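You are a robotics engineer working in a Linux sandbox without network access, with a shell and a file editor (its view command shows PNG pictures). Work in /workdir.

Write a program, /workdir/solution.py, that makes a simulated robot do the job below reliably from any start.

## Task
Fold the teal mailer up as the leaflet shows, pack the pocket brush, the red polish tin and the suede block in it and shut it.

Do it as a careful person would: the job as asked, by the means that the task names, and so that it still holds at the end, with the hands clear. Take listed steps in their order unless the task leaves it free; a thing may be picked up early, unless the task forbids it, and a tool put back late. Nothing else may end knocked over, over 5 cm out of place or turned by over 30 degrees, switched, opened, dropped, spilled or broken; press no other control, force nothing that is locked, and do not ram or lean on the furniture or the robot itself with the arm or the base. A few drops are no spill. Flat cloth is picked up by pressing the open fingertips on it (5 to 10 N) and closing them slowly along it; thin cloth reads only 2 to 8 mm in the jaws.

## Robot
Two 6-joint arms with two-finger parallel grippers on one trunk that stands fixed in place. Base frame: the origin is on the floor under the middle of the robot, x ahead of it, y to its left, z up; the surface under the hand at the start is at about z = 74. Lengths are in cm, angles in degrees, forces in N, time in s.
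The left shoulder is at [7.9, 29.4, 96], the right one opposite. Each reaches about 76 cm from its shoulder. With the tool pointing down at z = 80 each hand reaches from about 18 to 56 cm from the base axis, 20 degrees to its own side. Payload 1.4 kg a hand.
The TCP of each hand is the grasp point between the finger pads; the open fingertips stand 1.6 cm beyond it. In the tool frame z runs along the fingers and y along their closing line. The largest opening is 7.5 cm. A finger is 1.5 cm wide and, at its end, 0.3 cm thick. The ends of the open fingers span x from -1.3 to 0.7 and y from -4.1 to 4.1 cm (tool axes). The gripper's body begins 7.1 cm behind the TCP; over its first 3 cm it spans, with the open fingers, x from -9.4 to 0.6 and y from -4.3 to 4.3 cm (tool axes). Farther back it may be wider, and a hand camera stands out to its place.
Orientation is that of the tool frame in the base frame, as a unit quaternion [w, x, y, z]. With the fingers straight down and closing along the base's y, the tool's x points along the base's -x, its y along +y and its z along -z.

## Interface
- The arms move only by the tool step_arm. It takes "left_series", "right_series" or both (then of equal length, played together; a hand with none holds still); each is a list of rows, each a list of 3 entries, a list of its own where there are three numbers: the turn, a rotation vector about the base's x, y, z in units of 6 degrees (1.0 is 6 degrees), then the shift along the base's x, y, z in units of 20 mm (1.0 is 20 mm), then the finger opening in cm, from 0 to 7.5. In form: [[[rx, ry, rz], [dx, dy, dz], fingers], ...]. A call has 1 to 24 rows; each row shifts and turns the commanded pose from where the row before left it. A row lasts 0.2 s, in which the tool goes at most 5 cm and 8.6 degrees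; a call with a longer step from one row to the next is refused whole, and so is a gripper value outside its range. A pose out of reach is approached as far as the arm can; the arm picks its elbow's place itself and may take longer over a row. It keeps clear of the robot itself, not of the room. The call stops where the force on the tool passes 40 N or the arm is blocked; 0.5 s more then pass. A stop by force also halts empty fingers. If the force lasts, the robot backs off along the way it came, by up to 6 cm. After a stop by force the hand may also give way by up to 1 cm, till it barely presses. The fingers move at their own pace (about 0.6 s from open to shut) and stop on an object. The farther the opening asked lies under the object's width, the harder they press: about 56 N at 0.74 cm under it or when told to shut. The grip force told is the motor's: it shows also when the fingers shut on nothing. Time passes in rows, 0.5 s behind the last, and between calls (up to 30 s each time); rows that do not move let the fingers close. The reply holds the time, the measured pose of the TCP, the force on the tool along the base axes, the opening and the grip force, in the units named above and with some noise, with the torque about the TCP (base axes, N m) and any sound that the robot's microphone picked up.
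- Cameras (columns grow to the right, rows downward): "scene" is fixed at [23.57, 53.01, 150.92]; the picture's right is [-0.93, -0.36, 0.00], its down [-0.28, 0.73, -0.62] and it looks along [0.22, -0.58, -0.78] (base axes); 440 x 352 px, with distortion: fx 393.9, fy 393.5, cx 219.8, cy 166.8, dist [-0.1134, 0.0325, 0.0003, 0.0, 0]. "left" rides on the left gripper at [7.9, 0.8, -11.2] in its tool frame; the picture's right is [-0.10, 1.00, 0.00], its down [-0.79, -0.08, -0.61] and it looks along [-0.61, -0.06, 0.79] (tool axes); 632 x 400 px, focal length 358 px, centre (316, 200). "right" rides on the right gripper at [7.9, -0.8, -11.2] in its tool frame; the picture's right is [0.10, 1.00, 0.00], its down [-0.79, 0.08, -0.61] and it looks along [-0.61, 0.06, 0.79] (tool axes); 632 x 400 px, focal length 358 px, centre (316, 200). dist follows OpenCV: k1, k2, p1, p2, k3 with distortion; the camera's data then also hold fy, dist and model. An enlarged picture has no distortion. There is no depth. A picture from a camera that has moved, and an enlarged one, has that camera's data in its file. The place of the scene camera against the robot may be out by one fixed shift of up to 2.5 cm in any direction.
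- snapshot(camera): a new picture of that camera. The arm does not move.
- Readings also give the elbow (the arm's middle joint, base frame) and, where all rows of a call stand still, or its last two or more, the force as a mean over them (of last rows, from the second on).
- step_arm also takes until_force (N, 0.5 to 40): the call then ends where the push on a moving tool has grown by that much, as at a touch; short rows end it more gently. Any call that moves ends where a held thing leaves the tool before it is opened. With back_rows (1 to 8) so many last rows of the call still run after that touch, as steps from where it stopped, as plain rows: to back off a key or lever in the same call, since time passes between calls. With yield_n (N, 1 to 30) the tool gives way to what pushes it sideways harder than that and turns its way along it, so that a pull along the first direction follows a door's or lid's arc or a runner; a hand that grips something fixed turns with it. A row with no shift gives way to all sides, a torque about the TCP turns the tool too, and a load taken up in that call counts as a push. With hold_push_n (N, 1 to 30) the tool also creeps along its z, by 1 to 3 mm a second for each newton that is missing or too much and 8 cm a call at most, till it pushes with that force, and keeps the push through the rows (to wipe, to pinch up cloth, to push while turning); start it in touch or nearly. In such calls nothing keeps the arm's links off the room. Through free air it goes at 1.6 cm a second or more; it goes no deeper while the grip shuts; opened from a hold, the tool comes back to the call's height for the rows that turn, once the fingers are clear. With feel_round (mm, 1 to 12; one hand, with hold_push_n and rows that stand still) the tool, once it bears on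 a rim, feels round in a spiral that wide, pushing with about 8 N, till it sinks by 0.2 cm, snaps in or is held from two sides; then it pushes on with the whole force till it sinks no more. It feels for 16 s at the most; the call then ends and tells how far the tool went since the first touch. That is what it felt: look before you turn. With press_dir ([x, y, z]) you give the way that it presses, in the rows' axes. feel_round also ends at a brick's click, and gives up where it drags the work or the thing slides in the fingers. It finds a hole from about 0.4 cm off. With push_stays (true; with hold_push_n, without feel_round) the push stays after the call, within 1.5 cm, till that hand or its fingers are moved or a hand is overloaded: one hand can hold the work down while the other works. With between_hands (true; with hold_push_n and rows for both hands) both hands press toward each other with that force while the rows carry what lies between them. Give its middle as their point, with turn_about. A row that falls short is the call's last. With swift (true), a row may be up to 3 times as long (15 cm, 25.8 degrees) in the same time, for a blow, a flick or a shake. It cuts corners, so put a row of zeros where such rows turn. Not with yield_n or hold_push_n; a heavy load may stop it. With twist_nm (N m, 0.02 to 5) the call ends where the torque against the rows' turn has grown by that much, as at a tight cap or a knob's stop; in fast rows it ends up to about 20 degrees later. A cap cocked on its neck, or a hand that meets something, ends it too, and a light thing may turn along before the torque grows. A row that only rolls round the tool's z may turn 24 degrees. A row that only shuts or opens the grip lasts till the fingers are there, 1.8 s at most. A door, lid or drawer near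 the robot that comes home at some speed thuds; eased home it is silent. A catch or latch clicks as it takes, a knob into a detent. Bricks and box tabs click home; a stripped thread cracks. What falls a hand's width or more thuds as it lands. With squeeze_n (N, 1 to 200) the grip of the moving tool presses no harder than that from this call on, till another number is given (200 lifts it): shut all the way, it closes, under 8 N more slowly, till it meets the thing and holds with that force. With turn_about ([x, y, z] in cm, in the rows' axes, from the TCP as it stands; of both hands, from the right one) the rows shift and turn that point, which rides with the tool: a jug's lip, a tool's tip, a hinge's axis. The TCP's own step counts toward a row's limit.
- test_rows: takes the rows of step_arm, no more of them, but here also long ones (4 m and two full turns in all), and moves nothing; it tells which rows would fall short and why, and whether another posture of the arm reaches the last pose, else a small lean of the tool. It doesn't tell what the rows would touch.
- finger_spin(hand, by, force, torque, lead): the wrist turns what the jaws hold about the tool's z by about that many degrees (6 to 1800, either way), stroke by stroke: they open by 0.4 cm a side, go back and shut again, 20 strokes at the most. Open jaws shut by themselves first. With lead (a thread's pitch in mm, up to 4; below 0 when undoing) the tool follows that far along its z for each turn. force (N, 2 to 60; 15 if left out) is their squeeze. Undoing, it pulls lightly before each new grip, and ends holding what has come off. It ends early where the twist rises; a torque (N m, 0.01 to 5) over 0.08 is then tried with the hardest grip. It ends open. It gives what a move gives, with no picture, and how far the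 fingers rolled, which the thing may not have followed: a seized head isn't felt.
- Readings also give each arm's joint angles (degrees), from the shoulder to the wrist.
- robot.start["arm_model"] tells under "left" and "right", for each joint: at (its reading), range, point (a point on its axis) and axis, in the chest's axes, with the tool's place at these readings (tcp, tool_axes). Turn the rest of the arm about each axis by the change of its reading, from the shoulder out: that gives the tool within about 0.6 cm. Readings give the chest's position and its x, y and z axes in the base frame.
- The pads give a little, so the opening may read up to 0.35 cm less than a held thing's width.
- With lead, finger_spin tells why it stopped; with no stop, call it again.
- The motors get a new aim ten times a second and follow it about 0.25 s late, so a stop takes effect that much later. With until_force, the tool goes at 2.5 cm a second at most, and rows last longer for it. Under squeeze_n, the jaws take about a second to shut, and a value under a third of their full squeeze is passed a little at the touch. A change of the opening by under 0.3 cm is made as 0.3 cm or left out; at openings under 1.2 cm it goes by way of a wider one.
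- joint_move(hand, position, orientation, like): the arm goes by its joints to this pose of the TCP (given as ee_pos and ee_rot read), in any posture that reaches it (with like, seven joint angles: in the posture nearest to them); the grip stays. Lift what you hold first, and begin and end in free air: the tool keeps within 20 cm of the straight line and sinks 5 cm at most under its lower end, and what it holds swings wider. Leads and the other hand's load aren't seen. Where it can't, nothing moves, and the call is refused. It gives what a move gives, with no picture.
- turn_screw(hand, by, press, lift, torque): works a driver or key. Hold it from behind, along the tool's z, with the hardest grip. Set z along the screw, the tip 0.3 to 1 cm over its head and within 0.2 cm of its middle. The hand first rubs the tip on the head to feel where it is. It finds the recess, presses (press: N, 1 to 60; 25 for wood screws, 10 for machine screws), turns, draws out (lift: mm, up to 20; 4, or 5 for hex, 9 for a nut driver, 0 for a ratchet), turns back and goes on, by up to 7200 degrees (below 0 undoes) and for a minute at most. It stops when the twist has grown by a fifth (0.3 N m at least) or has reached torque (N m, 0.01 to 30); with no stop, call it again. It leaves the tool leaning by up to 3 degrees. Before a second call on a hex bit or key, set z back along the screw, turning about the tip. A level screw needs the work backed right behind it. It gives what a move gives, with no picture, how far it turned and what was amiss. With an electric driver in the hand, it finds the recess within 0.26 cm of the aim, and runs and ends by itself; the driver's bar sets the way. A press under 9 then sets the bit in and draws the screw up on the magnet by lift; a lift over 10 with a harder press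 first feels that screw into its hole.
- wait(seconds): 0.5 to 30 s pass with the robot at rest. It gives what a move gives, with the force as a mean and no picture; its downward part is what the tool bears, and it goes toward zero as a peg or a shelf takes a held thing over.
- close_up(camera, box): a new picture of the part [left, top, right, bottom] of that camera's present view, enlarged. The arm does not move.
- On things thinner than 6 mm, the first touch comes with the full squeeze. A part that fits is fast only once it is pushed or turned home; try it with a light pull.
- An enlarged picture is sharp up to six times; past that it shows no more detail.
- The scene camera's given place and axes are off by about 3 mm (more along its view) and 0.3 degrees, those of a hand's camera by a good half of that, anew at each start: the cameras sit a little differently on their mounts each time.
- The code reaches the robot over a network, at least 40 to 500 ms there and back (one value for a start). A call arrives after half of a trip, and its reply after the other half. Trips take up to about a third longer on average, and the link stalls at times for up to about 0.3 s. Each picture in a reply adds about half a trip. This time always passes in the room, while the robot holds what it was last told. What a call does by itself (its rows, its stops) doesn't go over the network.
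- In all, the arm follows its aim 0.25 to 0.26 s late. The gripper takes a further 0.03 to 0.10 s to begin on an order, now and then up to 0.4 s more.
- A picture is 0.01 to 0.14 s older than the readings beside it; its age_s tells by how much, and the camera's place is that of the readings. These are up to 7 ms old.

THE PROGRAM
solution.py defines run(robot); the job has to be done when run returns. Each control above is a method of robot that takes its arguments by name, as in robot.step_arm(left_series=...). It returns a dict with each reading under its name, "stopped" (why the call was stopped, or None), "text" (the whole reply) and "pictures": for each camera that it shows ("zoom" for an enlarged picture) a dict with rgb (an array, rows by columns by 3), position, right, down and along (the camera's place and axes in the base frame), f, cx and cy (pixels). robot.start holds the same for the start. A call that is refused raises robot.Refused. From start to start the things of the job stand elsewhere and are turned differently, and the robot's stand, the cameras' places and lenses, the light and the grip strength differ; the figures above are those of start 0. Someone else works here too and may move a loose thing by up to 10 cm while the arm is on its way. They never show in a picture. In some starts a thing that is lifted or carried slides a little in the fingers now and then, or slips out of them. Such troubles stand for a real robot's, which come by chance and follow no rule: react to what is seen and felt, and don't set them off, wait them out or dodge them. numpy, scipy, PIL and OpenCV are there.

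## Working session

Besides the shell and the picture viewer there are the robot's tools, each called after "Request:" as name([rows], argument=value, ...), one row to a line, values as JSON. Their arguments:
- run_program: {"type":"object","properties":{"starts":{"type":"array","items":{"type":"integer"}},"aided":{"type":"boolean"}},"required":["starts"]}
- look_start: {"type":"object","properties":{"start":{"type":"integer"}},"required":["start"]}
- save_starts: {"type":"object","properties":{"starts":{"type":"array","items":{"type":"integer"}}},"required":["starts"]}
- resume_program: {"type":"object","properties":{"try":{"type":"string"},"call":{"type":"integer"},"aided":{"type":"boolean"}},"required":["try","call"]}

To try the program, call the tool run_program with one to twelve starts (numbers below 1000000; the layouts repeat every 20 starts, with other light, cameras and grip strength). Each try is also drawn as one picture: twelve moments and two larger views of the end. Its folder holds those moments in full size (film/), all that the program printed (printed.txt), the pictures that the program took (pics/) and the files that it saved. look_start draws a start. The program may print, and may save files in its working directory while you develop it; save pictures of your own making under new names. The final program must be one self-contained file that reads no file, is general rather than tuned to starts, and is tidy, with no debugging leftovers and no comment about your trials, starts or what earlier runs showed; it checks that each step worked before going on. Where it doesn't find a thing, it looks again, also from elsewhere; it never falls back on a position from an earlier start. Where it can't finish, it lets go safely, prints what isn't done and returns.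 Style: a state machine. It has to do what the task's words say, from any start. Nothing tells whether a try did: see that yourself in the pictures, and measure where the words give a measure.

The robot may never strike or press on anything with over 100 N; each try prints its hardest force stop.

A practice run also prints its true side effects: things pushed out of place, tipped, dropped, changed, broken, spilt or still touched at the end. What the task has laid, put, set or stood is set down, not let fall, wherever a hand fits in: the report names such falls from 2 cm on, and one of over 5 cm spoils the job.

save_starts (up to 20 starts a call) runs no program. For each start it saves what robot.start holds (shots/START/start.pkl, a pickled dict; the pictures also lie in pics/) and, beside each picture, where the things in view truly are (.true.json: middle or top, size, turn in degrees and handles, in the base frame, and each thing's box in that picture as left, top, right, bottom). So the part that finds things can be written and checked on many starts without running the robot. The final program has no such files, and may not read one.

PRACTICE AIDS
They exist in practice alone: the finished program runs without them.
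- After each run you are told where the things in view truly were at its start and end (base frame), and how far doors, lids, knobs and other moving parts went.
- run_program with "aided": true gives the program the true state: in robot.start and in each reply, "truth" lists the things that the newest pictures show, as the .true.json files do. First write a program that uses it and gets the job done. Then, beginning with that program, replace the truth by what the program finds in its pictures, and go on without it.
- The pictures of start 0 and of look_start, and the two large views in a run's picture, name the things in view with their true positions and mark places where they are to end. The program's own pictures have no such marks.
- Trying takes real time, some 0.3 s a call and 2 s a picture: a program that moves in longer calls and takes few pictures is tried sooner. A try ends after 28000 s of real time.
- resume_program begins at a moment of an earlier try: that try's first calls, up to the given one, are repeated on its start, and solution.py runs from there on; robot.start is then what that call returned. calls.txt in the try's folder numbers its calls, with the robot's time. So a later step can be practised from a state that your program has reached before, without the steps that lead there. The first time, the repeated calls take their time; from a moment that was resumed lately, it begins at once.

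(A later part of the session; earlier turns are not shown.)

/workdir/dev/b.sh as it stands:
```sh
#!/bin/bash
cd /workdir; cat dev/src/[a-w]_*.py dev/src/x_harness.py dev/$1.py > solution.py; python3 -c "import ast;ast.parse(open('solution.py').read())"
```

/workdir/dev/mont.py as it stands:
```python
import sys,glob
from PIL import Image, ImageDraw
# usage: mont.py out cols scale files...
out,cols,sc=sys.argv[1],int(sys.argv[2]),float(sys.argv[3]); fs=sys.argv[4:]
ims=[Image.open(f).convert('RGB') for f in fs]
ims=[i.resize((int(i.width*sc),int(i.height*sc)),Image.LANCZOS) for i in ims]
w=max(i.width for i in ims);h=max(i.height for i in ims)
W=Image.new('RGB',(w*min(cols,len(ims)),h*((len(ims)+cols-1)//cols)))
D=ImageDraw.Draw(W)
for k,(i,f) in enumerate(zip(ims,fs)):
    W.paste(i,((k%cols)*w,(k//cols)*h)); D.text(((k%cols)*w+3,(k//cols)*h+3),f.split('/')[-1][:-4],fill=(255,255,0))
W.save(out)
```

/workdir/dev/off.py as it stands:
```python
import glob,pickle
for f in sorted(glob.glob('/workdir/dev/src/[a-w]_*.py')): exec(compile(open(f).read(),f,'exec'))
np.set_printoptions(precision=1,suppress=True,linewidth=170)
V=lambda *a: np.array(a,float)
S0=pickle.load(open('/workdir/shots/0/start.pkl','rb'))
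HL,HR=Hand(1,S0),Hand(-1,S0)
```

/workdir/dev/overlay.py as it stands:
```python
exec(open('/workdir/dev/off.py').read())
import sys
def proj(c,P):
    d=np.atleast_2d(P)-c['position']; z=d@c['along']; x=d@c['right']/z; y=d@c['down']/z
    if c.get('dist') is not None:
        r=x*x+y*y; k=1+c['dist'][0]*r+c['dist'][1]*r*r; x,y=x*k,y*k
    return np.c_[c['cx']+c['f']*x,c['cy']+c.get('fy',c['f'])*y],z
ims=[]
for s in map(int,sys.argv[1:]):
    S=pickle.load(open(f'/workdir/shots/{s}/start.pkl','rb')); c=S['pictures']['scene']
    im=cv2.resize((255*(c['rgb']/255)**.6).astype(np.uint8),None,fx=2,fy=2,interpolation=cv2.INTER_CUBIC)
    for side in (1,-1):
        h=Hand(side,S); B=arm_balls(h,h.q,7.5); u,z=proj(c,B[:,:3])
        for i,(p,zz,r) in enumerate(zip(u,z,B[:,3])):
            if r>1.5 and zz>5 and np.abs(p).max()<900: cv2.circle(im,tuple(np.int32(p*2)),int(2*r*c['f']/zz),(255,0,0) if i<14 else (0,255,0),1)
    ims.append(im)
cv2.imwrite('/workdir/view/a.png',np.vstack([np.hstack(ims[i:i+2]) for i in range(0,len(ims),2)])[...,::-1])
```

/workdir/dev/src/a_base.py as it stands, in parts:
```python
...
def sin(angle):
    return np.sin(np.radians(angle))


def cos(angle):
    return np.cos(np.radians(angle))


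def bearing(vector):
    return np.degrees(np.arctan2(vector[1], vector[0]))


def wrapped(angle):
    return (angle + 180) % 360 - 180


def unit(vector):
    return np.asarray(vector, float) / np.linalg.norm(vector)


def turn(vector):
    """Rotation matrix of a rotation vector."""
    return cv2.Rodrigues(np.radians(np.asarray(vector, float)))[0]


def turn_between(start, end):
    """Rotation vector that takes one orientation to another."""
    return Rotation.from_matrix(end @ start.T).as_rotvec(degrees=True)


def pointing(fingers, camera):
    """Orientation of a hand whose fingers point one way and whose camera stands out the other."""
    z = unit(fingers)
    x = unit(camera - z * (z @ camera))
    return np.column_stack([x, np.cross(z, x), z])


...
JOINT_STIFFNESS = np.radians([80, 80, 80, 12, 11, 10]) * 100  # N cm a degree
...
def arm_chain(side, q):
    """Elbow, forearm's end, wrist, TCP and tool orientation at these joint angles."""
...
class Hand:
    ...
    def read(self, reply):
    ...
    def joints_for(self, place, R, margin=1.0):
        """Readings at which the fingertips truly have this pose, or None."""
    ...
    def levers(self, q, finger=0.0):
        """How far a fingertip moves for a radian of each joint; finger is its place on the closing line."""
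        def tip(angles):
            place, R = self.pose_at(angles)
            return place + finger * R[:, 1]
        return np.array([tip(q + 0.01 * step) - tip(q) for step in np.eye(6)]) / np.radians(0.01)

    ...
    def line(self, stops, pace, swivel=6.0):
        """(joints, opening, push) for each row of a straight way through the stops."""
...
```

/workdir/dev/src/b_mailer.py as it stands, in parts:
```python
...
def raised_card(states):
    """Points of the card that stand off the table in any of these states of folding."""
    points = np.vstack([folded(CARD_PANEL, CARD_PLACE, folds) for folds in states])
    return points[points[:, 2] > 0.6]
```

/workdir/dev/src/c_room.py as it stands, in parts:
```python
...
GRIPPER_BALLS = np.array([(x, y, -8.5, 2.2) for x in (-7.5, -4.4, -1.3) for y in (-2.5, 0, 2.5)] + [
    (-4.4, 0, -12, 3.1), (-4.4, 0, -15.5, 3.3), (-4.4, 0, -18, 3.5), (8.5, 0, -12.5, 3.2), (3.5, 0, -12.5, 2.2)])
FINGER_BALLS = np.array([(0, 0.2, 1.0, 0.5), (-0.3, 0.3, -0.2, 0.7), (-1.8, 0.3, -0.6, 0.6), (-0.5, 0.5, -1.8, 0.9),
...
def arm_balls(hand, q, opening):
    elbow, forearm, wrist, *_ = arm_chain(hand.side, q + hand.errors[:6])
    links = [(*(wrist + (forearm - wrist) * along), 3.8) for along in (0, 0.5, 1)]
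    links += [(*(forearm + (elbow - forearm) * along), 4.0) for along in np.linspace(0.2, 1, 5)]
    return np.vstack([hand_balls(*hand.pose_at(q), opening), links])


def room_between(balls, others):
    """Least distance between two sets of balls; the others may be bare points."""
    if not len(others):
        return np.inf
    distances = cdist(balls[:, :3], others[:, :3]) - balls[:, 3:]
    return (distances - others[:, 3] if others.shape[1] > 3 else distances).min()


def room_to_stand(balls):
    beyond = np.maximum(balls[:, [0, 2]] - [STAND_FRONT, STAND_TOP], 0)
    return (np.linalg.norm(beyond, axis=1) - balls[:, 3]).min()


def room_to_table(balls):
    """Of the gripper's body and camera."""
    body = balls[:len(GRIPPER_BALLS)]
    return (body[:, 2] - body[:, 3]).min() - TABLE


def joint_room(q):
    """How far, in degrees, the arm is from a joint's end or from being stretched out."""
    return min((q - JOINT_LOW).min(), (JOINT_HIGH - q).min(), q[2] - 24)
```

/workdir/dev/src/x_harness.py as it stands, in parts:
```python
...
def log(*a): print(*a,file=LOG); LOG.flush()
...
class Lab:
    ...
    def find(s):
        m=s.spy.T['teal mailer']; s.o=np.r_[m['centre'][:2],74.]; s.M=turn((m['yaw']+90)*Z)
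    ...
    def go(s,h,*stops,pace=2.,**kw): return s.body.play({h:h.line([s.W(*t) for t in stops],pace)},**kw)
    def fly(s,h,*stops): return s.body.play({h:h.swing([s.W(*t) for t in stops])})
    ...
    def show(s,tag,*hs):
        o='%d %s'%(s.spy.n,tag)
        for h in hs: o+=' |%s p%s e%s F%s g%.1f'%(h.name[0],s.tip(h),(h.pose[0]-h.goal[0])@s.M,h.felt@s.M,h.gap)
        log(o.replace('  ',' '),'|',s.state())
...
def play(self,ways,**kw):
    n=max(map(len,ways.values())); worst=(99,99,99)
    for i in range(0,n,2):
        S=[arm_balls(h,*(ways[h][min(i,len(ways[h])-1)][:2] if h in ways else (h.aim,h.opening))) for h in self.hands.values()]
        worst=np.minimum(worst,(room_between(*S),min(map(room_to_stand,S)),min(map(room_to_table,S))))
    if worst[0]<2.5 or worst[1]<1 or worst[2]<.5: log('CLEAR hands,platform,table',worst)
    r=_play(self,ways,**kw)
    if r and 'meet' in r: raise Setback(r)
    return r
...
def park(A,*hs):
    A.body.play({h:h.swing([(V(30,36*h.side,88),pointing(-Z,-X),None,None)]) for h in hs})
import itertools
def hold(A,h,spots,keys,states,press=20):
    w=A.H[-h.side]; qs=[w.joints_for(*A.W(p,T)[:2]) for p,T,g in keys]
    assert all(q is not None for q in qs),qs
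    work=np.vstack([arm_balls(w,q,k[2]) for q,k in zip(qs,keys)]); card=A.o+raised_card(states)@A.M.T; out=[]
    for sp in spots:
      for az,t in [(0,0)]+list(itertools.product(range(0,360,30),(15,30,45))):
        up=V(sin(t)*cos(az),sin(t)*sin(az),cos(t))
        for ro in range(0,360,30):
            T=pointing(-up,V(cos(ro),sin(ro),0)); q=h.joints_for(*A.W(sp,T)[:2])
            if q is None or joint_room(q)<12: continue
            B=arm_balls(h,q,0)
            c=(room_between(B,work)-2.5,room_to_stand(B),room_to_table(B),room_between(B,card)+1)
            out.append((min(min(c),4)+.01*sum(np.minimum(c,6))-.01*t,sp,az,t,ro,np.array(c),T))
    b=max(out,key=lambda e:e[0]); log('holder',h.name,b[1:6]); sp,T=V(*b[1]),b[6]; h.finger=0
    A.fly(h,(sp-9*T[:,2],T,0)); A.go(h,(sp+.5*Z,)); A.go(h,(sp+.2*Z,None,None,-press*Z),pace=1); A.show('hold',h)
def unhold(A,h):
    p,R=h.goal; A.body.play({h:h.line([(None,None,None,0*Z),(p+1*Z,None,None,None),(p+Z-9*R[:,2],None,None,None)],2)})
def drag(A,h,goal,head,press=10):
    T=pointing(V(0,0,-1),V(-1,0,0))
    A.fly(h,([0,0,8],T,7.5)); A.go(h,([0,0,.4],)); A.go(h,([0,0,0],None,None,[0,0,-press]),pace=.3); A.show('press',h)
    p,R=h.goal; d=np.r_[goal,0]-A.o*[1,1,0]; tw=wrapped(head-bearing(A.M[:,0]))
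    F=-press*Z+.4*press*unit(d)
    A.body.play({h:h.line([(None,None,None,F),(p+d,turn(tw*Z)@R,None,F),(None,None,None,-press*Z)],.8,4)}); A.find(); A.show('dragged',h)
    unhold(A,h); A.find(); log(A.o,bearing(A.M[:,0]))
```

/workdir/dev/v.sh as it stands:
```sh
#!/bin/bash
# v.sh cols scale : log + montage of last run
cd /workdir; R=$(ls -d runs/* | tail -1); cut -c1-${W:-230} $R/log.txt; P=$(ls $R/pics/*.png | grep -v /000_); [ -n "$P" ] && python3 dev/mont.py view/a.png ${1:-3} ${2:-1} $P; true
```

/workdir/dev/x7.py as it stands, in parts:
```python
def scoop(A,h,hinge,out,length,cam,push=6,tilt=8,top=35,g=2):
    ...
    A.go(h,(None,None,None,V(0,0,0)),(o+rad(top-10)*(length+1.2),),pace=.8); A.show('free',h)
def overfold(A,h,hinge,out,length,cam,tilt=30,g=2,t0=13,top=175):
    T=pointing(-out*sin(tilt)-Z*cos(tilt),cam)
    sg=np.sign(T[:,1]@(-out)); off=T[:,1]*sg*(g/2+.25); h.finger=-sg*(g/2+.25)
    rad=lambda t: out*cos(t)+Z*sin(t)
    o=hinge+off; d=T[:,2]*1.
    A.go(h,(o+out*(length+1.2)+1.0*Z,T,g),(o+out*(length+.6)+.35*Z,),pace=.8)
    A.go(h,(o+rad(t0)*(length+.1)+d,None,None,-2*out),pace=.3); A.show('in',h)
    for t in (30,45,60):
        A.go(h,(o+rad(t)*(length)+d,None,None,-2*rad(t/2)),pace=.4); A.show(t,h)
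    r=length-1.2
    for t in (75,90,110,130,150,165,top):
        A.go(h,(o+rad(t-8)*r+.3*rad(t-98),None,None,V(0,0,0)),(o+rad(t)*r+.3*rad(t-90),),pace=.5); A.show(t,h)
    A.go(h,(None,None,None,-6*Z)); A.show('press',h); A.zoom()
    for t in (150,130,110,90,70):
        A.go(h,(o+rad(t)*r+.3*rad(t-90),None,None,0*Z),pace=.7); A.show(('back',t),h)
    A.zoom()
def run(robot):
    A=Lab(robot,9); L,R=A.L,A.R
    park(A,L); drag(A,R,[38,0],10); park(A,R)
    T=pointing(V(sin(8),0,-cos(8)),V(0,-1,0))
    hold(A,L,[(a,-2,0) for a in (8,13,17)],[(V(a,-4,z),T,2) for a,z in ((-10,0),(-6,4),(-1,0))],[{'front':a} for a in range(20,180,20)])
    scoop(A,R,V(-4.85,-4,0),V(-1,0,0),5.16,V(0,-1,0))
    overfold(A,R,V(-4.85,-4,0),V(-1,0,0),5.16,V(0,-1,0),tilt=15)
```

View /workdir/view/a.png

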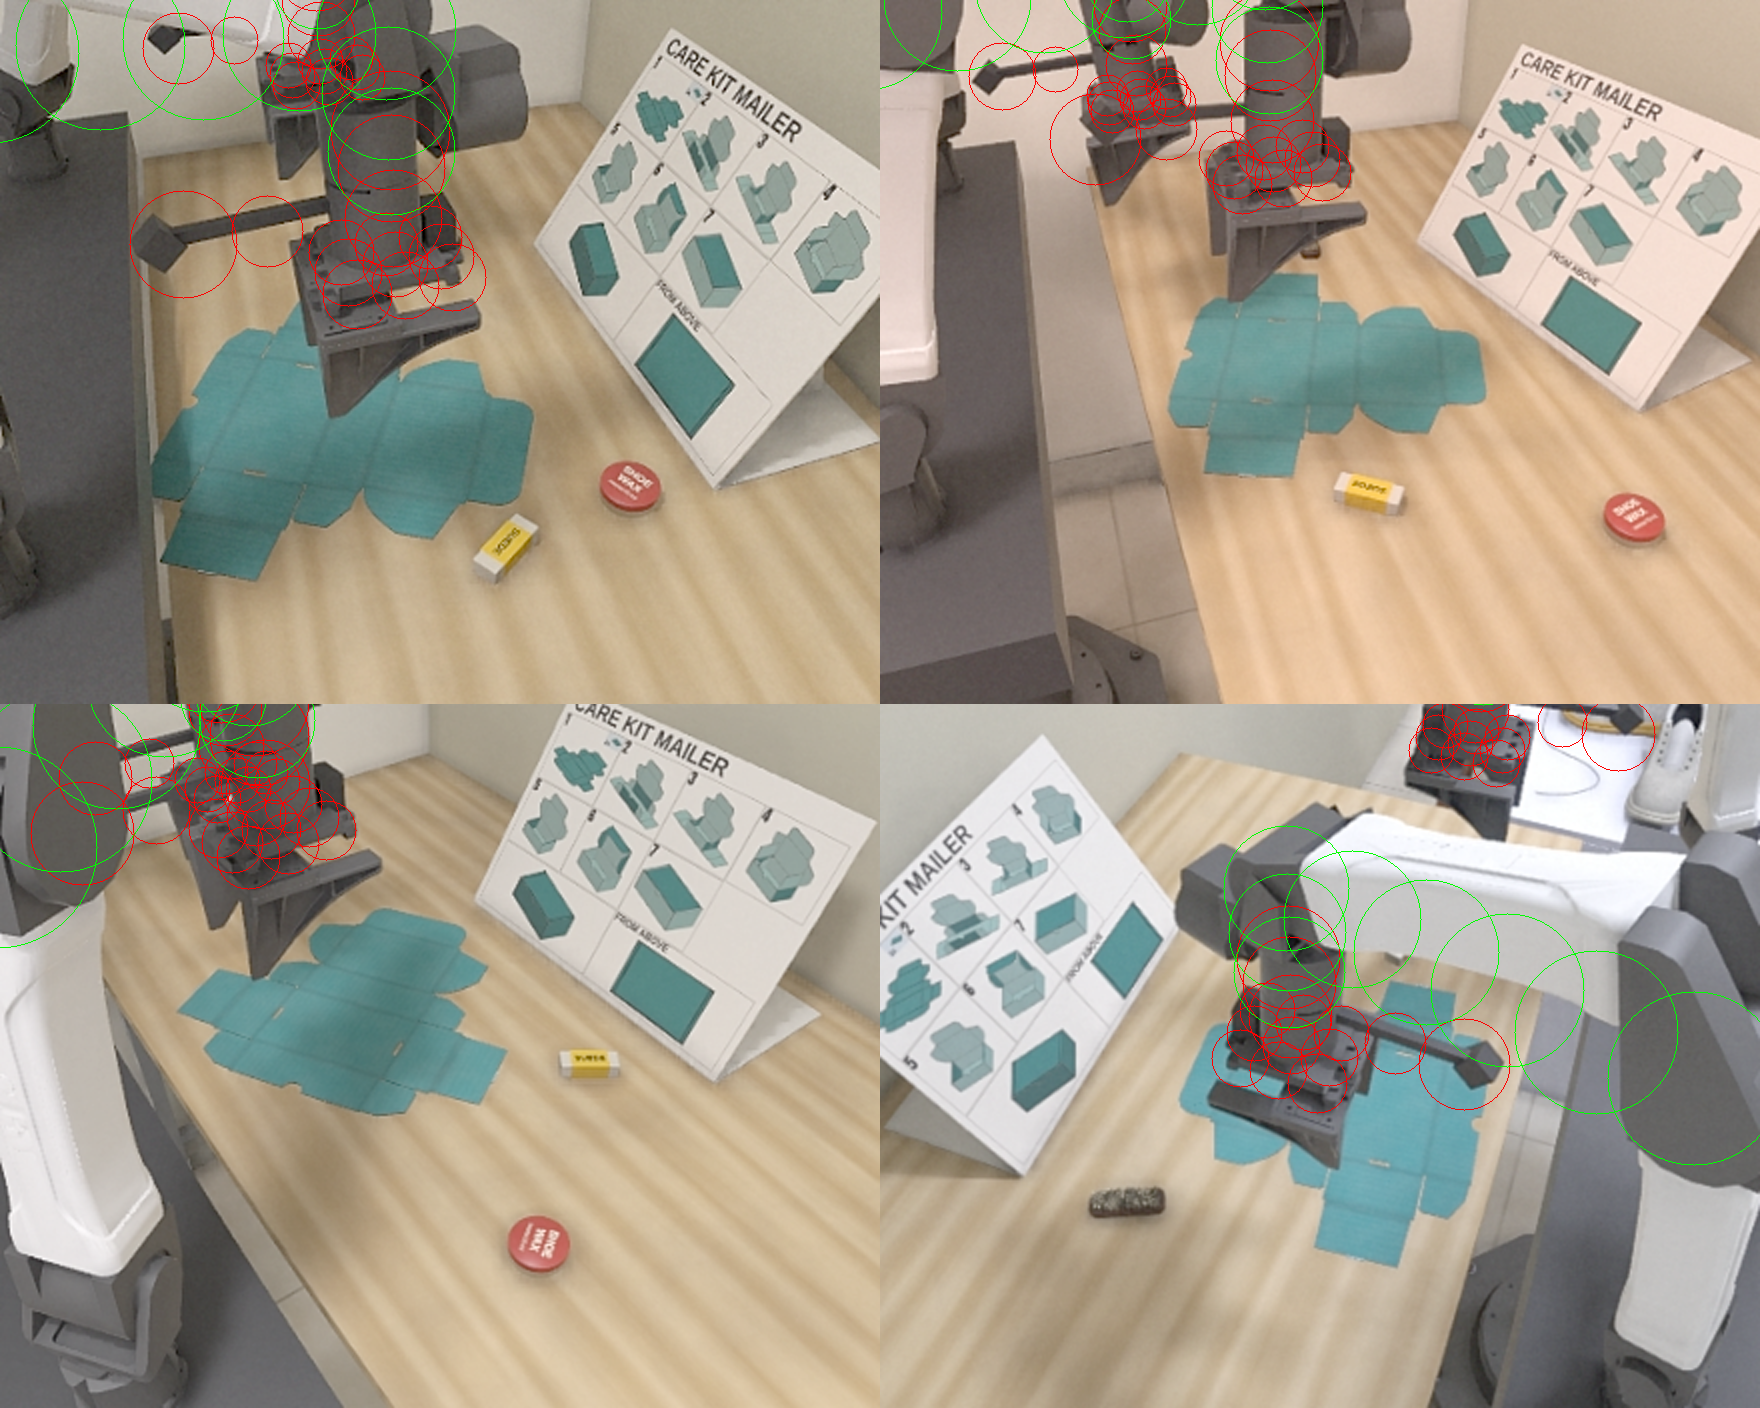

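```bash
cd /workdir && python3 - <<'E'
s=open('dev/src/c_room.py').read()
s=s.replace("(-4.4, 0, -12, 3.1), (-4.4, 0, -15.5, 3.3), (-4.4, 0, -18, 3.5), (8.5, 0, -12.5, 3.2), (3.5, 0, -12.5, 2.2)])","(-4.4, 0, -12, 3.1), (-4.4, 0, -15.5, 3.3), (9.0, 0, -12.2, 2.4), (5, 0, -12.6, 1.6), (1, 0, -13, 1.6)])")
a=s.index("    elbow, forearm, wrist"); b=s.index("    return np.vstack([hand_balls")
s=s[:a]+'''    q_true = q + hand.errors[:6]
    elbow, forearm, wrist, *_ = arm_chain(hand.side, q_true)
    R = turn(-hand.side * q_true[0] * Z) @ turn((q_true[1] + q_true[2] - 90) * Y)
    motor = R @ turn(q_true[3] * Y) @ Z
    links = [(*(wrist + out * motor), 3.7) for out in (0, 3.5, 6.5)]
    links += [(*((wrist + forearm) / 2 + 2 * motor), 4.0), (*elbow, 5.0)]
    links += [(*(forearm - back * R @ X), 4.0) for back in (0, 5, 10, 15, 20)]
'''+s[b:]
open('dev/src/c_room.py','w').write(s)
E
python3 dev/overlay.py 3 0
cat > /tmp/t.py <<'E'
exec(open('/workdir/dev/off.py').read())
def lag(h,p,T,F):
    q=h.joints_for(p,T); g=h.levers(q)@F/JOINT_STIFFNESS; a=arm_chain(h.side,q); b=arm_chain(h.side,q+g)
    return g,b[3]-a[3],np.linalg.norm(turn_between(a[4],b[4]))
o=V(41.1,-4.5,74);M=turn(-22*Z)
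print(lag(HL,o+M@V(-6,6,0),M@pointing(V(0,-.6,-1),-X),-20*Z))
o=V(39.2,-1.2,74);M=turn(-13*Z)
up=V(sin(45)*cos(120),sin(45)*sin(120),cos(45))
print(lag(HL,o+M@V(17,-2,0),M@pointing(-up,Y),-20*Z))
print(lag(HL,o+M@V(7,0,0),M@pointing(V(.2,-.6,-1),Y),-20*Z))
print(lag(HL,o,M@pointing(-Z,-X),-20*Z))
E
python3 /tmp/t.py; cat runs/026_start9/calls.txt | sed -n 8,12p | cut -c1-300
```

```text
(array([ 0. ,  5.5,  2.5, -3.2, 10.1, -2.6]), array([-1.2,  3.7, -5.8]), np.float64(10.986163478783926))
(array([ 0. ,  8.5,  5.2, 13.6,  3.9,  2.3]), array([-10.3,   7.9, -12.5]), np.float64(28.583420353386398))
(array([0. , 7.1, 4.2, 7.8, 3.6, 1. ]), array([-7. ,  6.2, -7.8]), np.float64(19.751398803969074))
(array([ 0. ,  6.2,  2.9, -3.7,  2.1,  0. ]), array([-1.6,  2.2, -5.9]), np.float64(5.770082241424225))
8 23.5 s step_arm
9 25.3 s step_arm
10 28.1 s step_arm
11 31.7 s step_arm
12 33.3 s step_arm
```

View /workdir/view/a.png

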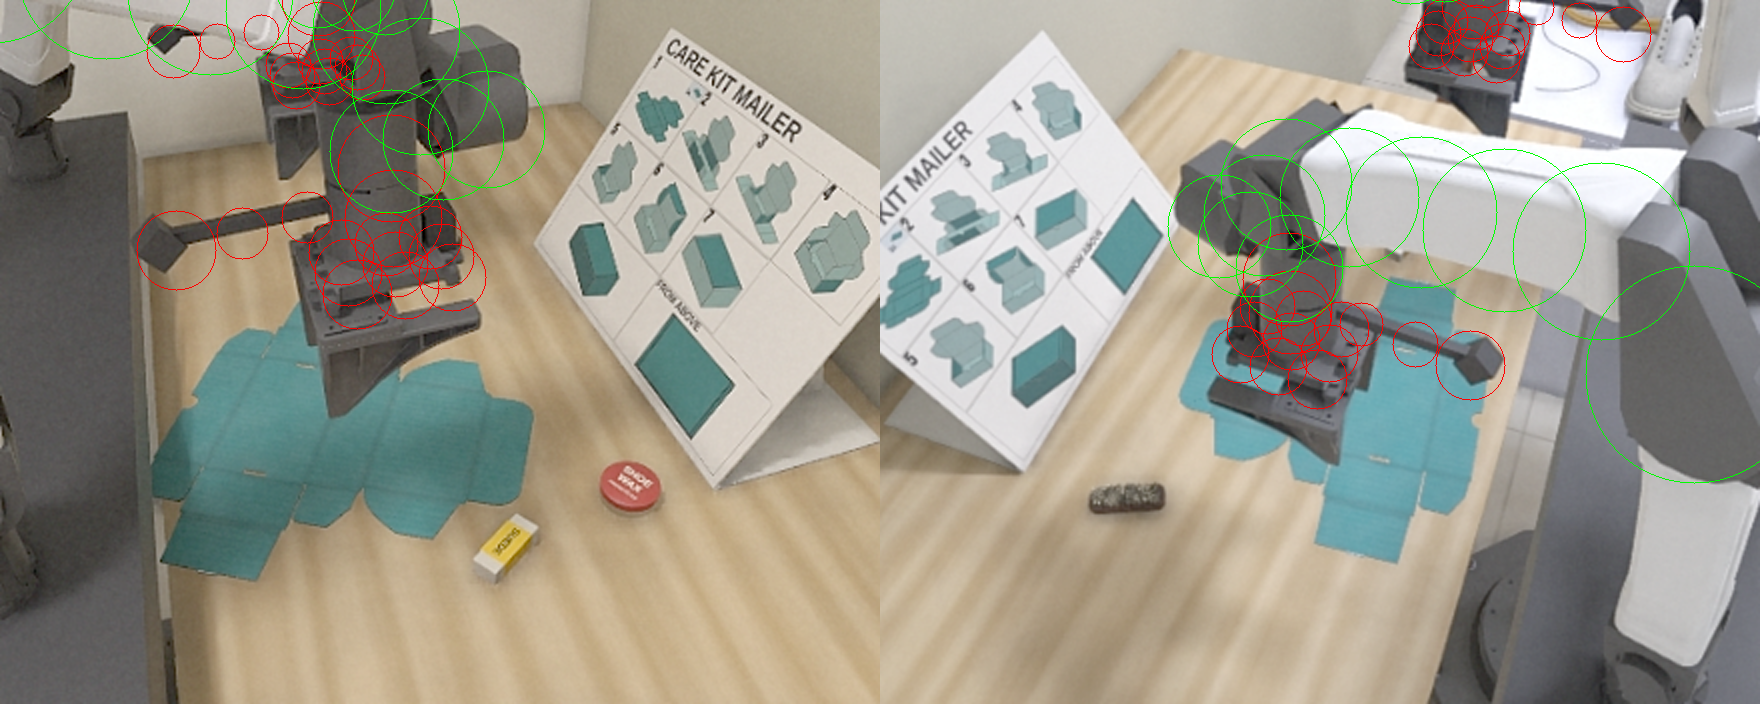

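```bash
cd /workdir && python3 - <<'E'
s=open('dev/src/x_harness.py').read()
s=s.replace("def hold(A,h,spots,keys,states,press=20):","def hold(A,h,spots,keys,states,press=16,against=V(0,0,0),g=0):")
s=s.replace("            B=arm_balls(h,q,0)\n","            if np.linalg.norm(arm_chain(h.side,q+h.levers(q)@(-press*Z)/JOINT_STIFFNESS)[3]-arm_chain(h.side,q)[3])>10: continue\n            B=arm_balls(h,q,g)\n")
s=s.replace("-2.5,room_to_stand(B)","-1.5,room_to_stand(B)").replace("A.fly(h,(sp-9*T[:,2],T,0))","A.fly(h,(sp-9*T[:,2],T,g))").replace("None,None,-press*Z),pace=1); A.show('hold'","None,None,-press*Z),(None,None,None,against-press*Z),pace=1); A.show('hold'").replace("worst[0]<2.5","worst[0]<1.5")
s=s[:s.index('def drag')]+'''def drag(A,h,goal,head,press=10):
    T=pointing(V(0,0,-1),V(0,h.side,0)); sp=V(0,10.7*h.side,0)
    A.fly(h,(sp+8*Z,T,7.5)); A.go(h,(sp+.4*Z,)); A.go(h,(sp,None,None,[0,0,-press]),pace=.3); A.show('press',h)
    p,R=h.goal; tw=wrapped(head-bearing(A.M[:,0])); d=np.r_[goal,74]+turn(head*Z)@sp-(A.o+A.M@sp)
    F=-press*Z+.4*press*unit(d)
    A.body.play({h:h.line([(None,None,None,F),(p+d,turn(tw*Z)@R,None,F),(None,None,None,-press*Z)],.8,4)}); A.find(); A.show('dragged',h)
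    unhold(A,h); A.find(); log(A.o,bearing(A.M[:,0]))
'''
open('dev/src/x_harness.py','w').write(s)
s=open('dev/x7.py').read()
s=s[:s.index('def run')]+'''def run(robot):
    A=Lab(robot,9); L,R=A.L,A.R
    park(A,R); drag(A,L,[38,2],-5); drag(A,L,[38,0],-25); park(A,L)
    T=pointing(V(sin(15),0,-cos(15)),V(0,1,0))
    hold(A,R,[(a,2,0) for a in (8,13,17)],[(V(a,4,z),T,2) for a,z in ((-10,0),(-6,4),(-1,0))],[{'front':a} for a in range(20,180,20)],against=-3*X)
    scoop(A,L,V(-4.85,4,0),V(-1,0,0),5.16,V(0,1,0))
    overfold(A,L,V(-4.85,4,0),V(-1,0,0),5.16,V(0,1,0),tilt=15)
'''
open('dev/x7.py','w').write(s)
E
dev/b.sh x7
```

```text
(no output)
```

Request:
run_program(starts=[9], aided=true)

```text
start 9: the program ran to its end; ended at 85 s after 43 calls; force stops 0; side effects: care box lid is still touched; picture: runs/027_start9/film.png
truly, at the start (base frame, cm): teal mailer middle [41.1, -4.5, 74.1], turned -112.0 degrees; pocket brush middle [53.4, 19.4, 75.0], turned -10.0 degrees; teal mailer inside top [41.5, -4.6, 74.2], turned -112.0 degrees; red polish tin middle [65.1, -39.6, 74.9], turned 12.0 degrees; suede block middle [43.8, -28.6, 74.9], turned 52.0 degrees; teal mailer front wall middle [34.3, -1.7, 74.1], turned to 0.0 degrees (shut 90.0, open 0.0); teal mailer right inner wall middle [34.9, -19.5, 74.1], turned to -0.0 degrees (shut 90.0, open 0.0); teal mailer left front ear middle [38.2, 7.5, 74.1], turned to -0.0 degrees (shut 90.0, open 0.0); teal mailer right wall top middle [36.0, -17.0, 74.1], turned to -0.0 degrees (shut 90.0, open 0.0); teal mailer right outer wall middle [37.0, -14.4, 74.1], turned to -0.0 degrees (shut 90.0, open 0.0); teal mailer right front ear middle [30.6, -10.9, 74.1], turned to -0.0 degrees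 (shut 90.0, open 0.0); teal mailer right back ear middle [44.1, -16.4, 74.1], turned to 0.0 degrees (shut 90.0, open 0.0); teal mailer left outer wall middle [45.2, 5.4, 74.1], turned to -0.0 degrees (shut 90.0, open 0.0); teal mailer left wall top middle [46.3, 8.0, 74.1], turned to -0.0 degrees (shut 90.0, open 0.0); teal mailer right lid wing middle [51.4, -18.6, 74.1], turned to 0.0 degrees (shut 90.0, open 0.0); teal mailer left inner wall middle [47.3, 10.6, 74.1], turned to -0.0 degrees (shut 90.0, open 0.0)
truly, at the end (base frame, cm): teal mailer middle [38.4, 0.1, 74.1], turned -112.0 degrees; pocket brush middle [53.4, 19.4, 75.0], turned -10.0 degrees; teal mailer inside top [38.7, 0.0, 74.2], turned -112.0 degrees; red polish tin middle [65.1, -39.6, 74.9], turned 12.0 degrees; suede block middle [43.8, -28.6, 74.9], turned 52.0 degrees; teal mailer lid middle [52.1, -5.5, 74.1], turned to -0.0 degrees (shut 90.0, open 0.0); teal mailer tuck flap middle [58.6, -8.1, 74.1], turned to 0.1 degrees (shut 90.0, open 0.0); teal mailer front wall middle [31.5, 2.9, 74.1], turned to 0.7 degrees (shut 90.0, open 0.0); teal mailer left lid wing middle [55.6, 3.0, 74.1], turned to 0.0 degrees (shut 90.0, open 0.0); teal mailer left front ear middle [35.4, 12.0, 74.1], turned to 0.0 degrees (shut 90.0, open 0.0); teal mailer back wall middle [45.3, -2.7, 74.1], turned to -0.0 degrees (shut 90.0, open 0.0); teal mailer left outer wall middle [42.4, 10.0, 74.1], turned to 0.0 degrees (shut 90.0, open 0.0); teal mailer right lid wing middle [48.7, -14.0, 74.1], turned to 0.0 degrees (shut 90.0, open 0.0); teal mailer left wall top middle [43.5, 12.6, 74.1], turned to 0.1 degrees (shut 90.0, open 0.0); teal mailer left back ear middle [48.9, 6.5, 74.1], turned to 0.0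 degrees (shut 90.0, open 0.0); teal mailer left inner wall middle [44.5, 15.2, 74.1], turned to -0.0 degrees (shut 90.0, open 0.0)
truly, parts that move: teal mailer front wall turns from 90 (shut) to 0 (open) degrees: 0 at the start, 0 to 1.6 on the way, 0.7 at the end; teal mailer right inner wall turns from 90 (shut) to 0 (open) degrees: -0 at the start, -0 to -0 on the way, 0 at the end; teal mailer left front ear turns from 90 (shut) to 0 (open) degrees: -0 at the start, -0 to -0 on the way, 0 at the end; teal mailer right wall top turns from 90 (shut) to 0 (open) degrees: -0 at the start, -0 to -0 on the way, 0 at the end; teal mailer right outer wall turns from 90 (shut) to 0 (open) degrees: -0 at the start, -0 to -0 on the way, -0 at the end; teal mailer right front ear turns from 90 (shut) to 0 (open) degrees: -0 at the start, -0 to -0 on the way, -0 at the end; teal mailer right back ear turns from 90 (shut) to 0 (open) degrees: 0 at the start, 0 to 0 on the way, 0 at the end; teal mailer left outer wall turns from 90 (shut) to 0 (open) degrees: -0 at the start, -0.1 to -0 on the way, 0 at the end
```

```bash
cd /workdir && dev/v.sh 2 1
```

```text
4 press |l p[-0.4 10.6 0.1] e[-0.4 -0.1 0.1] F[ 0.3 -0.1 -11.3] g7.5 | M [0.  0.  0.1] y-22 t0 
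5 dragged |l p[-0.5 10.7 0.2] e[-0.1 0.2 0.2] F[ 0.4 -0.2 -11. ] g7.5 | M [0.  0.  0.1] y-8 t0 
[37.8  2.2 74. ] -8.0
9 press |l p[-0.3 10.8 0.2] e[-0.3 0.1 0.2] F[ 0.6  0.1 -13.6] g7.5 | M [0.  0.  0.1] y-8 t0 
10 dragged |l p[-0.1 10.6 0.2] e[-0.4 0.2 0.2] F[ 0.6 -0.4 -11.2] g7.5 | M [0.  0.  0.1] y-22 t0 
[38.4  0.1 74. ] -22.0
holder right ((17, 2, 0), 300, 15, 120, array([ 8.1, 17.1,  5.6, 17.2]))
15 hold |r p[16.6 1.8 -0.2] e[-0.4 -0.2 -0.4] F[ -2.7  1.7 -19.3] g0.0 | M [0.  0.  0.1] y-22 t0 
19 push |l p[-10.2  4.  -0. ] e[-0.1 0. -0. ] F[ 9.6 0.7 -5.8] g2.0 | M [0.  0.  0.1] y-22 t0 
20 8 |l p[-10.2  4.  0.8] e[-0.1 0.  0.1] F[6.6 0.1 0.7] g2.0 | M [0.  0.  0.4] y-22 t3 BW=2 L=1
21 20 |l p[-10.2  4.  1.5] e[-0.4 0. -0.2] F[ 5.9 -0.2 1.9] g2.0 | M [0.  0.  0.7] y-22 t5 BW=3 L=2
22 35 |l p[-10.  4.  2.6] e[-0.9 -0. -0.5] F[ 5.8 -0.2 2.8] g2.0 | M [0.  0.  1.1] y-22 t8 BW=5 FW=2 L=3
23 free |l p[-10.7  4.  2.7] e[-0.1 0.  0. ] F[ 0.1 -0.1 2.1] g2.0 | M [0.  0.  0.1] y-22 t0 FW=1
25 in |l p[-8.7 3.6 0.5] e[ 1. -0.4 0.3] F[ 1.1 0.5 -1.1] g2.0 | M [0.  0.  0.1] y-22 t0 FW=1
26 30 |l p[-7.8 3.6 2. ] e[ 1.2 -0.4 0.4] F[-1. -0.1 3.2] g2.0 | M [0.  0.  0.1] y-22 t0 FW=1
27 45 |l p[-7.3 3.7 3. ] e[ 0.9 -0.3 0.4] F[-0.7 -0.1 2.4] g2.0 | M [0.  0.  0.1] y-22 t0 FW=1
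28 60 |l p[-6.4 3.9 3.5] e[ 0.8 -0.1 -0. ] F[-0. -0. -0.1] g2.0 | M [0.  0.  0.1] y-22 t0 FW=1
29 75 |l p[-6.3 4.2 3.5] e[-0.1 0.2 -0.2] F[-0.6 -0.2 0.7] g2.0 | M [0.  0.  0.1] y-22 t0 FW=1
30 90 |l p[-5.3 4.2 3.7] e[-0.1 0.2 -0.2] F[-0.3 -0.2 -0.1] g2.0 | M [0.  0.  0.1] y-22 t0 FW=1
31 110 |l p[-3.9 4.2 3.5] e[-0.1 0.2 -0.3] F[-0.6 -0.2 0.1] g2.0 | M [0.  0.  0.1] y-22 t0 FW=1
32 130 |l p[-2.7 4.2 3.1] e[-0.2 0.2 -0.2] F[-0.4 -0.2 0.8] g2.0 | M [0.  0.  0.1] y-22 t0 FW=1
33 150 |l p[-1.7 4.1 2.1] e[-0.1 0.1 -0.1] F[ 1.1 -0. -1.4] g2.0 | M [0.  0.  0.1] y-22 t0 FW=1
34 165 |l p[-1.2 4.  1.3] e[-0.1 -0. -0. ] F[ 0.5 0.2 -0.7] g2.0 | M [0.  0.  0.1] y-22 t0 FW=1
35 175 |l p[-1.2 4.2 0.4] e[-0.2 0.2 -0.2] F[-0.1 -0.2 0.9] g2.0 | M [0.  0.  0.1] y-22 t0 FW=1
36 press |l p[-1.4 4.1 0.1] e[-0.5 0.1 -0.6] F[ 0.5 -0. -5.2] g2.0 | M [0.  0.  0.1] y-22 t0 FW=1
38 ('back', 150) |l p[-1.8 4.1 2.2] e[-0.2 0.1 -0.1] F[-0.7 -0.4 3.2] g2.0 | M [0.  0.  0.1] y-22 t0 FW=1
39 ('back', 130) |l p[-2.5 4.  3.3] e[0. 0. 0.1] F[-0.7 -0.1 2.3] g2.0 | M [0.  0.  0.1] y-22 t0 FW=1
40 ('back', 110) |l p[-3.6 4.  3.9] e[0.1 0. 0.1] F[-0.1 -0.2 2.1] g2.0 | M [0.  0.  0.1] y-22 t0 FW=1
41 ('back', 90) |l p[-5.2 4.2 4. ] e[-0.1 0.2 -0. ] F[-0.1 -0.4 3.2] g2.0 | M [0.  0.  0.1] y-22 t0 FW=1
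42 ('back', 70) |l p[-6.5 4.2 3.7] e[-0.1 0.2 0. ] F[-0.3 -0.5 3.7] g2.0 | M [0.  0.  0.1] y-22 t0 FW=1
```

```bash
cd /workdir && cat > dev/search.py <<'E'
exec(open('/workdir/dev/off.py').read())
import itertools
def lead(h,q,F): return np.linalg.norm(arm_chain(h.side,q+h.levers(q)@F/JOINT_STIFFNESS)[3]-arm_chain(h.side,q)[3])
_c={}
def cands(h,sp,o,M,g=0):
    key=(h.side,tuple(sp),tuple(o),tuple(M[0]),g)
    if key not in _c:
      out=[]
      for az,t in [(0,0)]+list(itertools.product(range(0,360,30),(15,30,45))):
        up=V(sin(t)*cos(az),sin(t)*sin(az),cos(t))
        for ro in range(0,360,30):
            R=M@pointing(-up,V(cos(ro),sin(ro),0)); q=h.joints_for(o+M@V(*sp),R)
            if q is None or joint_room(q)<12 or lead(h,q,-16*Z)>10: continue
            B=arm_balls(h,q,g); out.append((az,t,ro,B,room_to_stand(B),room_to_table(B)))
      _c[key]=out
    return _c[key]
def best(h,spots,work,card,o,M,g=0):
    out=[]
    for sp in spots:
        for az,t,ro,B,s,tb in cands(h,sp,o,M,g):
            c=(room_between(B,work)-1.5,s,tb,room_between(B,card)+1)
            out.append((round(float(min(c)),1),sp,az,t,ro,np.array(c)))
    return max(out,key=lambda e:e[0]) if out else None
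E
cat > /tmp/t.py <<'E'
exec(open('/workdir/dev/search.py').read())
for head in (0,-22,-40):
  o=V(38,0,74); M=turn(head*Z)
  hw,hh=HL,HR; s=1
  for b,lean in ((3,0),(6.5,0),(3,20),(6.5,20)):
    T=M@turn(-s*lean*X)@pointing(V(sin(8),0,-cos(8)),V(0,s,0))
    for ph,keys,st in (('scoop',((-10,0),(-9,3)),(20,40)),('over',((-10,0),(-6,4),(-1,0)),range(20,180,20))):
      qs=[hw.joints_for(o+M@V(a,s*b,z),T) for a,z in keys]
      W=np.vstack([arm_balls(hw,q,2) for q in qs])
      card=o+raised_card([{'front':a} for a in st])@M.T
      print(head,b,lean,ph,'jr',min(map(joint_room,qs)).round(),'stand',room_to_stand(W).round(1),[best(hh,[sp],W,card,o,M) for sp in ((1.5,0,0),(1.5,-5,0))])
E
time python3 /tmp/t.py | sed 's/array//g'
```

```text
0 3 0 scoop jr 54.0 stand 4.9 [(4.4, (1.5, 0, 0), 0, 15, 120, ([ 4.4, 16.9,  6. ,  7.9])), (5.7, (1.5, -5, 0), 300, 30, 240, ([ 5.7, 18.3,  5.7,  7.9]))]
0 3 0 over jr 50.0 stand 4.9 [(0.3, (1.5, 0, 0), 300, 45, 180, ([ 0.3, 16.6,  1.3,  2.8])), (1.3, (1.5, -5, 0), 300, 45, 180, ([ 2. , 16.6,  1.3,  2.7]))]
0 6.5 0 scoop jr 57.0 stand 4.9 [(5.0, (1.5, 0, 0), 300, 30, 240, ([ 5. , 18.3,  5.7,  7.9])), (5.7, (1.5, -5, 0), 270, 30, 210, ([ 6.1, 12.1,  5.7,  7. ]))]
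0 6.5 0 over jr 54.0 stand 4.9 [(1.3, (1.5, 0, 0), 300, 45, 180, ([ 1.3, 16.6,  1.3,  2.8])), (2.6, (1.5, -5, 0), 300, 45, 210, ([ 3.8, 17.2,  3.2,  2.6]))]
0 3 20 scoop jr 45.0 stand 4.9 [(5.6, (1.5, 0, 0), 300, 30, 240, ([ 5.6, 18.3,  5.7,  7.9])), (6.5, (1.5, -5, 0), 300, 15, 210, ([ 6.5, 14.1,  6.9,  7.9]))]
0 3 20 over jr 45.0 stand 4.9 [(1.1, (1.5, 0, 0), 300, 45, 180, ([ 1.1, 16.6,  1.3,  2.8])), (2.6, (1.5, -5, 0), 300, 30, 180, ([ 2.9, 14.8,  3.8,  2.6]))]
0 6.5 20 scoop jr 38.0 stand 4.9 [(5.7, (1.5, 0, 0), 270, 30, 210, ([ 6.2, 12.1,  5.7,  5.7])), (7.2, (1.5, -5, 0), 270, 15, 210, ([ 7.2, 12.2,  7.2,  7.8]))]
0 6.5 20 over jr 38.0 stand 4.9 [(2.7, (1.5, 0, 0), 300, 45, 210, ([ 3.4, 16.9,  3.2,  2.7])), (2.6, (1.5, -5, 0), 300, 30, 180, ([ 5.7, 14.8,  3.8,  2.6]))]
-22 3 0 scoop jr 54.0 stand 4.2 [(5.3, (1.5, 0, 0), 330, 30, 240, ([ 5.7, 16.7,  5.3,  8. ])), (5.7, (1.5, -5, 0), 300, 30, 240, ([ 5.7, 11.6,  5.7,  7.9]))]
-22 3 0 over jr 53.0 stand 4.2 [(0.3, (1.5, 0, 0), 300, 45, 180, ([ 0.3, 12.8,  1.3,  2.8])), (1.3, (1.5, -5, 0), 270, 45, 150, ([1.6, 7.6, 1.3, 1.9]))]
-22 6.5 0 scoop jr 49.0 stand 5.6 [(5.5, (1.5, 0, 0), 330, 30, 270, ([ 5.5, 17.4,  5.7,  8. ])), (5.7, (1.5, -5, 0), 270, 30, 210, ([6.1, 6.8, 5.7, 7. ]))]
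-22 6.5 0 over jr 48.0 stand 5.6 [(1.3, (1.5, 0, 0), 300, 45, 180, ([ 1.3, 12.8,  1.3,  2.8])), (2.7, (1.5, -5, 0), 330, 45, 240, ([ 3. , 17. ,  3.2,  2.7]))]
-22 3 20 scoop jr 43.0 stand 5.7 [(5.7, (1.5, 0, 0), 300, 30, 240, ([ 6.2, 13.5,  5.7,  7.9])), (6.5, (1.5, -5, 0), 300, 15, 210, ([6.5, 9.7, 6.9, 7.9]))]
-22 3 20 over jr 43.0 stand 5.7 [(1.1, (1.5, 0, 0), 300, 45, 180, ([ 1.1, 12.8,  1.3,  2.8])), (2.7, (1.5, -5, 0), 330, 30, 180, ([ 3. , 14.5,  2.7,  2.7]))]
-22 6.5 20 scoop jr 41.0 stand 7.0 [(5.7, (1.5, 0, 0), 270, 30, 210, ([6.2, 8.6, 5.7, 5.7])), (7.2, (1.5, -5, 0), 270, 15, 210, ([7.2, 7.9, 7.2, 7.8]))]
-22 6.5 20 over jr 41.0 stand 7.0 [(2.9, (1.5, 0, 0), 330, 45, 240, ([ 2.9, 15. ,  3.2,  2.9])), (2.8, (1.5, -5, 0), 0, 30, 180, ([ 2.9, 16. ,  2.8,  2.8]))]
-40 3 0 scoop jr 35.0 stand 5.3 [(5.7, (1.5, 0, 0), 330, 30, 270, ([ 5.7, 15.7,  5.7,  8. ])), (5.7, (1.5, -5, 0), 300, 30, 240, ([5.7, 6.8, 5.7, 7.9]))]
-40 3 0 over jr 33.0 stand 5.3 [(0.3, (1.5, 0, 0), 300, 45, 180, ([ 0.3, 10.3,  1.3,  2.8])), (1.3, (1.5, -5, 0), 0, 45, 240, ([ 1.8, 15.6,  1.3,  2.7]))]
-40 6.5 0 scoop jr 29.0 stand 7.5 [(5.7, (1.5, 0, 0), 330, 30, 270, ([ 5.7, 15.7,  5.7,  8. ])), (5.7, (1.5, -5, 0), 300, 15, 210, ([5.7, 7.1, 6.9, 7.9]))]
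-40 6.5 0 over jr 28.0 stand 7.5 [(1.3, (1.5, 0, 0), 300, 45, 180, ([ 1.3, 10.3,  1.3,  2.8])), (2.7, (1.5, -5, 0), 330, 45, 240, ([ 3. , 11.4,  3.2,  2.7]))]
-40 3 20 scoop jr 26.0 stand 7.7 [(5.7, (1.5, 0, 0), 300, 30, 240, ([ 6.2, 10. ,  5.7,  7.9])), (6.5, (1.5, -5, 0), 300, 15, 210, ([6.5, 7.1, 6.9, 7.9]))]
-40 3 20 over jr 26.0 stand 7.7 [(1.1, (1.5, 0, 0), 300, 45, 180, ([ 1.1, 10.3,  1.3,  2.8])), (2.7, (1.5, -5, 0), 330, 30, 180, ([ 3. , 12.1,  2.7,  2.7]))]
-40 6.5 20 scoop jr 19.0 stand 9.9 [(5.7, (1.5, 0, 0), 270, 30, 210, ([6.2, 6.9, 5.7, 5.7])), (7.0, (1.5, -5, 0), 300, 15, 240, ([7. , 7.4, 7.2, 7.8]))]
-40 6.5 20 over jr 19.0 stand 9.9 [(2.9, (1.5, 0, 0), 330, 45, 240, ([ 2.9, 14.6,  3.2,  2.9])), (2.8, (1.5, -5, 0), 0, 30, 180, ([ 2.9, 16. ,  2.8,  2.8]))]
real	0m3.954s
user	0m3.649s
sys	0m0.186s
```

```bash
cd /workdir && python3 - <<'E'
s=open('dev/x7.py').read()
s=s.replace("tilt=30,g=2,t0=13,top=175):\n    T=pointing(-out*sin(tilt)-Z*cos(tilt),cam)","tilt=30,g=2,t0=13,top=175,lean=0):\n    T=turn(lean*np.cross(Z,cam))@pointing(-out*sin(tilt)-Z*cos(tilt),cam)")
s=s[:s.index('def run')]+'''def run(robot):
    A=Lab(robot,9); L,R=A.L,A.R
    park(A,R); drag(A,L,[38,0],-22); park(A,L)
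    T=turn(-20*X)@pointing(V(sin(15),0,-cos(15)),V(0,1,0))
    hold(A,R,[(1.5,-1,0)],[(V(a,6.5,z),T,2) for a,z in ((-10,0),(-6,4),(-1,0))],[{'front':a} for a in range(20,180,20)],against=-3*X)
    scoop(A,L,V(-4.85,4,0),V(-1,0,0),5.16,V(0,1,0))
    overfold(A,L,V(-4.85,6.5,0),V(-1,0,0),5.16,V(0,1,0),tilt=15,lean=20)
'''
open('dev/x7.py','w').write(s)
E
dev/b.sh x7
```

```text
(no output)
```

Request:
run_program(starts=[9], aided=true)

```text
start 9: the program ran to its end; ended at 73 s after 38 calls; force stops 0; side effects: care box is still touched; picture: runs/028_start9/film.png
truly, at the start (base frame, cm): teal mailer middle [41.1, -4.5, 74.1], turned -112.0 degrees; pocket brush middle [53.4, 19.4, 75.0], turned -10.0 degrees; teal mailer inside top [41.5, -4.6, 74.2], turned -112.0 degrees; red polish tin middle [65.1, -39.6, 74.9], turned 12.0 degrees; suede block middle [43.8, -28.6, 74.9], turned 52.0 degrees; teal mailer front wall middle [34.3, -1.7, 74.1], turned to 0.0 degrees (shut 90.0, open 0.0); teal mailer right inner wall middle [34.9, -19.5, 74.1], turned to -0.0 degrees (shut 90.0, open 0.0); teal mailer left front ear middle [38.2, 7.5, 74.1], turned to -0.0 degrees (shut 90.0, open 0.0); teal mailer right wall top middle [36.0, -17.0, 74.1], turned to -0.0 degrees (shut 90.0, open 0.0); teal mailer right outer wall middle [37.0, -14.4, 74.1], turned to -0.0 degrees (shut 90.0, open 0.0); teal mailer right front ear middle [30.6, -10.9, 74.1], turned to -0.0 degrees (shut 90.0, open 0.0); teal mailer right back ear middle [44.1, -16.4, 74.1], turned to 0.0 degrees (shut 90.0, open 0.0); teal mailer left outer wall middle [45.2, 5.4, 74.1], turned to -0.0 degrees (shut 90.0, open 0.0); teal mailer left wall top middle [46.3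, 8.0, 74.1], turned to -0.0 degrees (shut 90.0, open 0.0); teal mailer right lid wing middle [51.4, -18.6, 74.1], turned to 0.0 degrees (shut 90.0, open 0.0); teal mailer left inner wall middle [47.3, 10.6, 74.1], turned to -0.0 degrees (shut 90.0, open 0.0)
truly, at the end (base frame, cm): teal mailer middle [38.2, 0.0, 74.1], turned -113.0 degrees; pocket brush middle [53.4, 19.4, 75.0], turned -10.0 degrees; teal mailer inside top [38.6, -0.2, 74.2], turned -113.0 degrees; red polish tin middle [65.1, -39.6, 74.9], turned 12.0 degrees; suede block middle [43.8, -28.6, 74.9], turned 52.0 degrees; teal mailer back wall middle [45.1, -2.9, 74.1], turned to 0.0 degrees (shut 90.0, open 0.0); teal mailer left front ear middle [35.3, 11.9, 74.1], turned to 0.0 degrees (shut 90.0, open 0.0); teal mailer left outer wall middle [42.3, 9.9, 74.1], turned to 0.0 degrees (shut 90.0, open 0.0); teal mailer front wall middle [31.4, 2.8, 74.1], turned to 0.0 degrees (shut 90.0, open 0.0); teal mailer right outer wall middle [34.1, -9.9, 74.1], turned to 0.0 degrees (shut 90.0, open 0.0); teal mailer right back ear middle [41.1, -12.0, 74.1], turned to 0.0 degrees (shut 90.0, open 0.0); teal mailer left wall top middle [43.4, 12.5, 74.1], turned to 0.1 degrees (shut 90.0, open 0.0); teal mailer left inner wall middle [44.5, 15.0, 74.1], turned to -0.0 degrees (shut 90.0, open 0.0); teal mailer left back ear middle [48.7, 6.4, 74.1], turned to 0.0 degrees (shut 90.0, open 0.0); teal mailer right wall top middle [33.0, -12.5, 74.1], turned to -0.0 degrees (shut 90.0, open 0.0); teal mailer lid middle [51.9, -5.7, 74.1], turned to 0.0 degrees (shut 90.0, open 0.0)
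truly, parts that move: teal mailer front wall turns from 90 (shut) to 0 (open) degrees: 0 at the start, 0 to 7.8 on the way, 0 at the end; teal mailer right inner wall turns from 90 (shut) to 0 (open) degrees: -0 at the start, -0 to -0 on the way, -0 at the end; teal mailer left front ear turns from 90 (shut) to 0 (open) degrees: -0 at the start, -0 to -0 on the way, 0 at the end; teal mailer right wall top turns from 90 (shut) to 0 (open) degrees: -0 at the start, -0 to -0 on the way, -0 at the end; teal mailer right outer wall turns from 90 (shut) to 0 (open) degrees: -0 at the start, -0 to -0 on the way, 0 at the end; teal mailer right front ear turns from 90 (shut) to 0 (open) degrees: -0 at the start, -0 to -0 on the way, 0 at the end; teal mailer right back ear turns from 90 (shut) to 0 (open) degrees: 0 at the start, 0 to 0 on the way, 0 at the end; teal mailer left outer wall turns from 90 (shut) to 0 (open) degrees: -0 at the start, -0 to -0 on the way, 0 at the end
```

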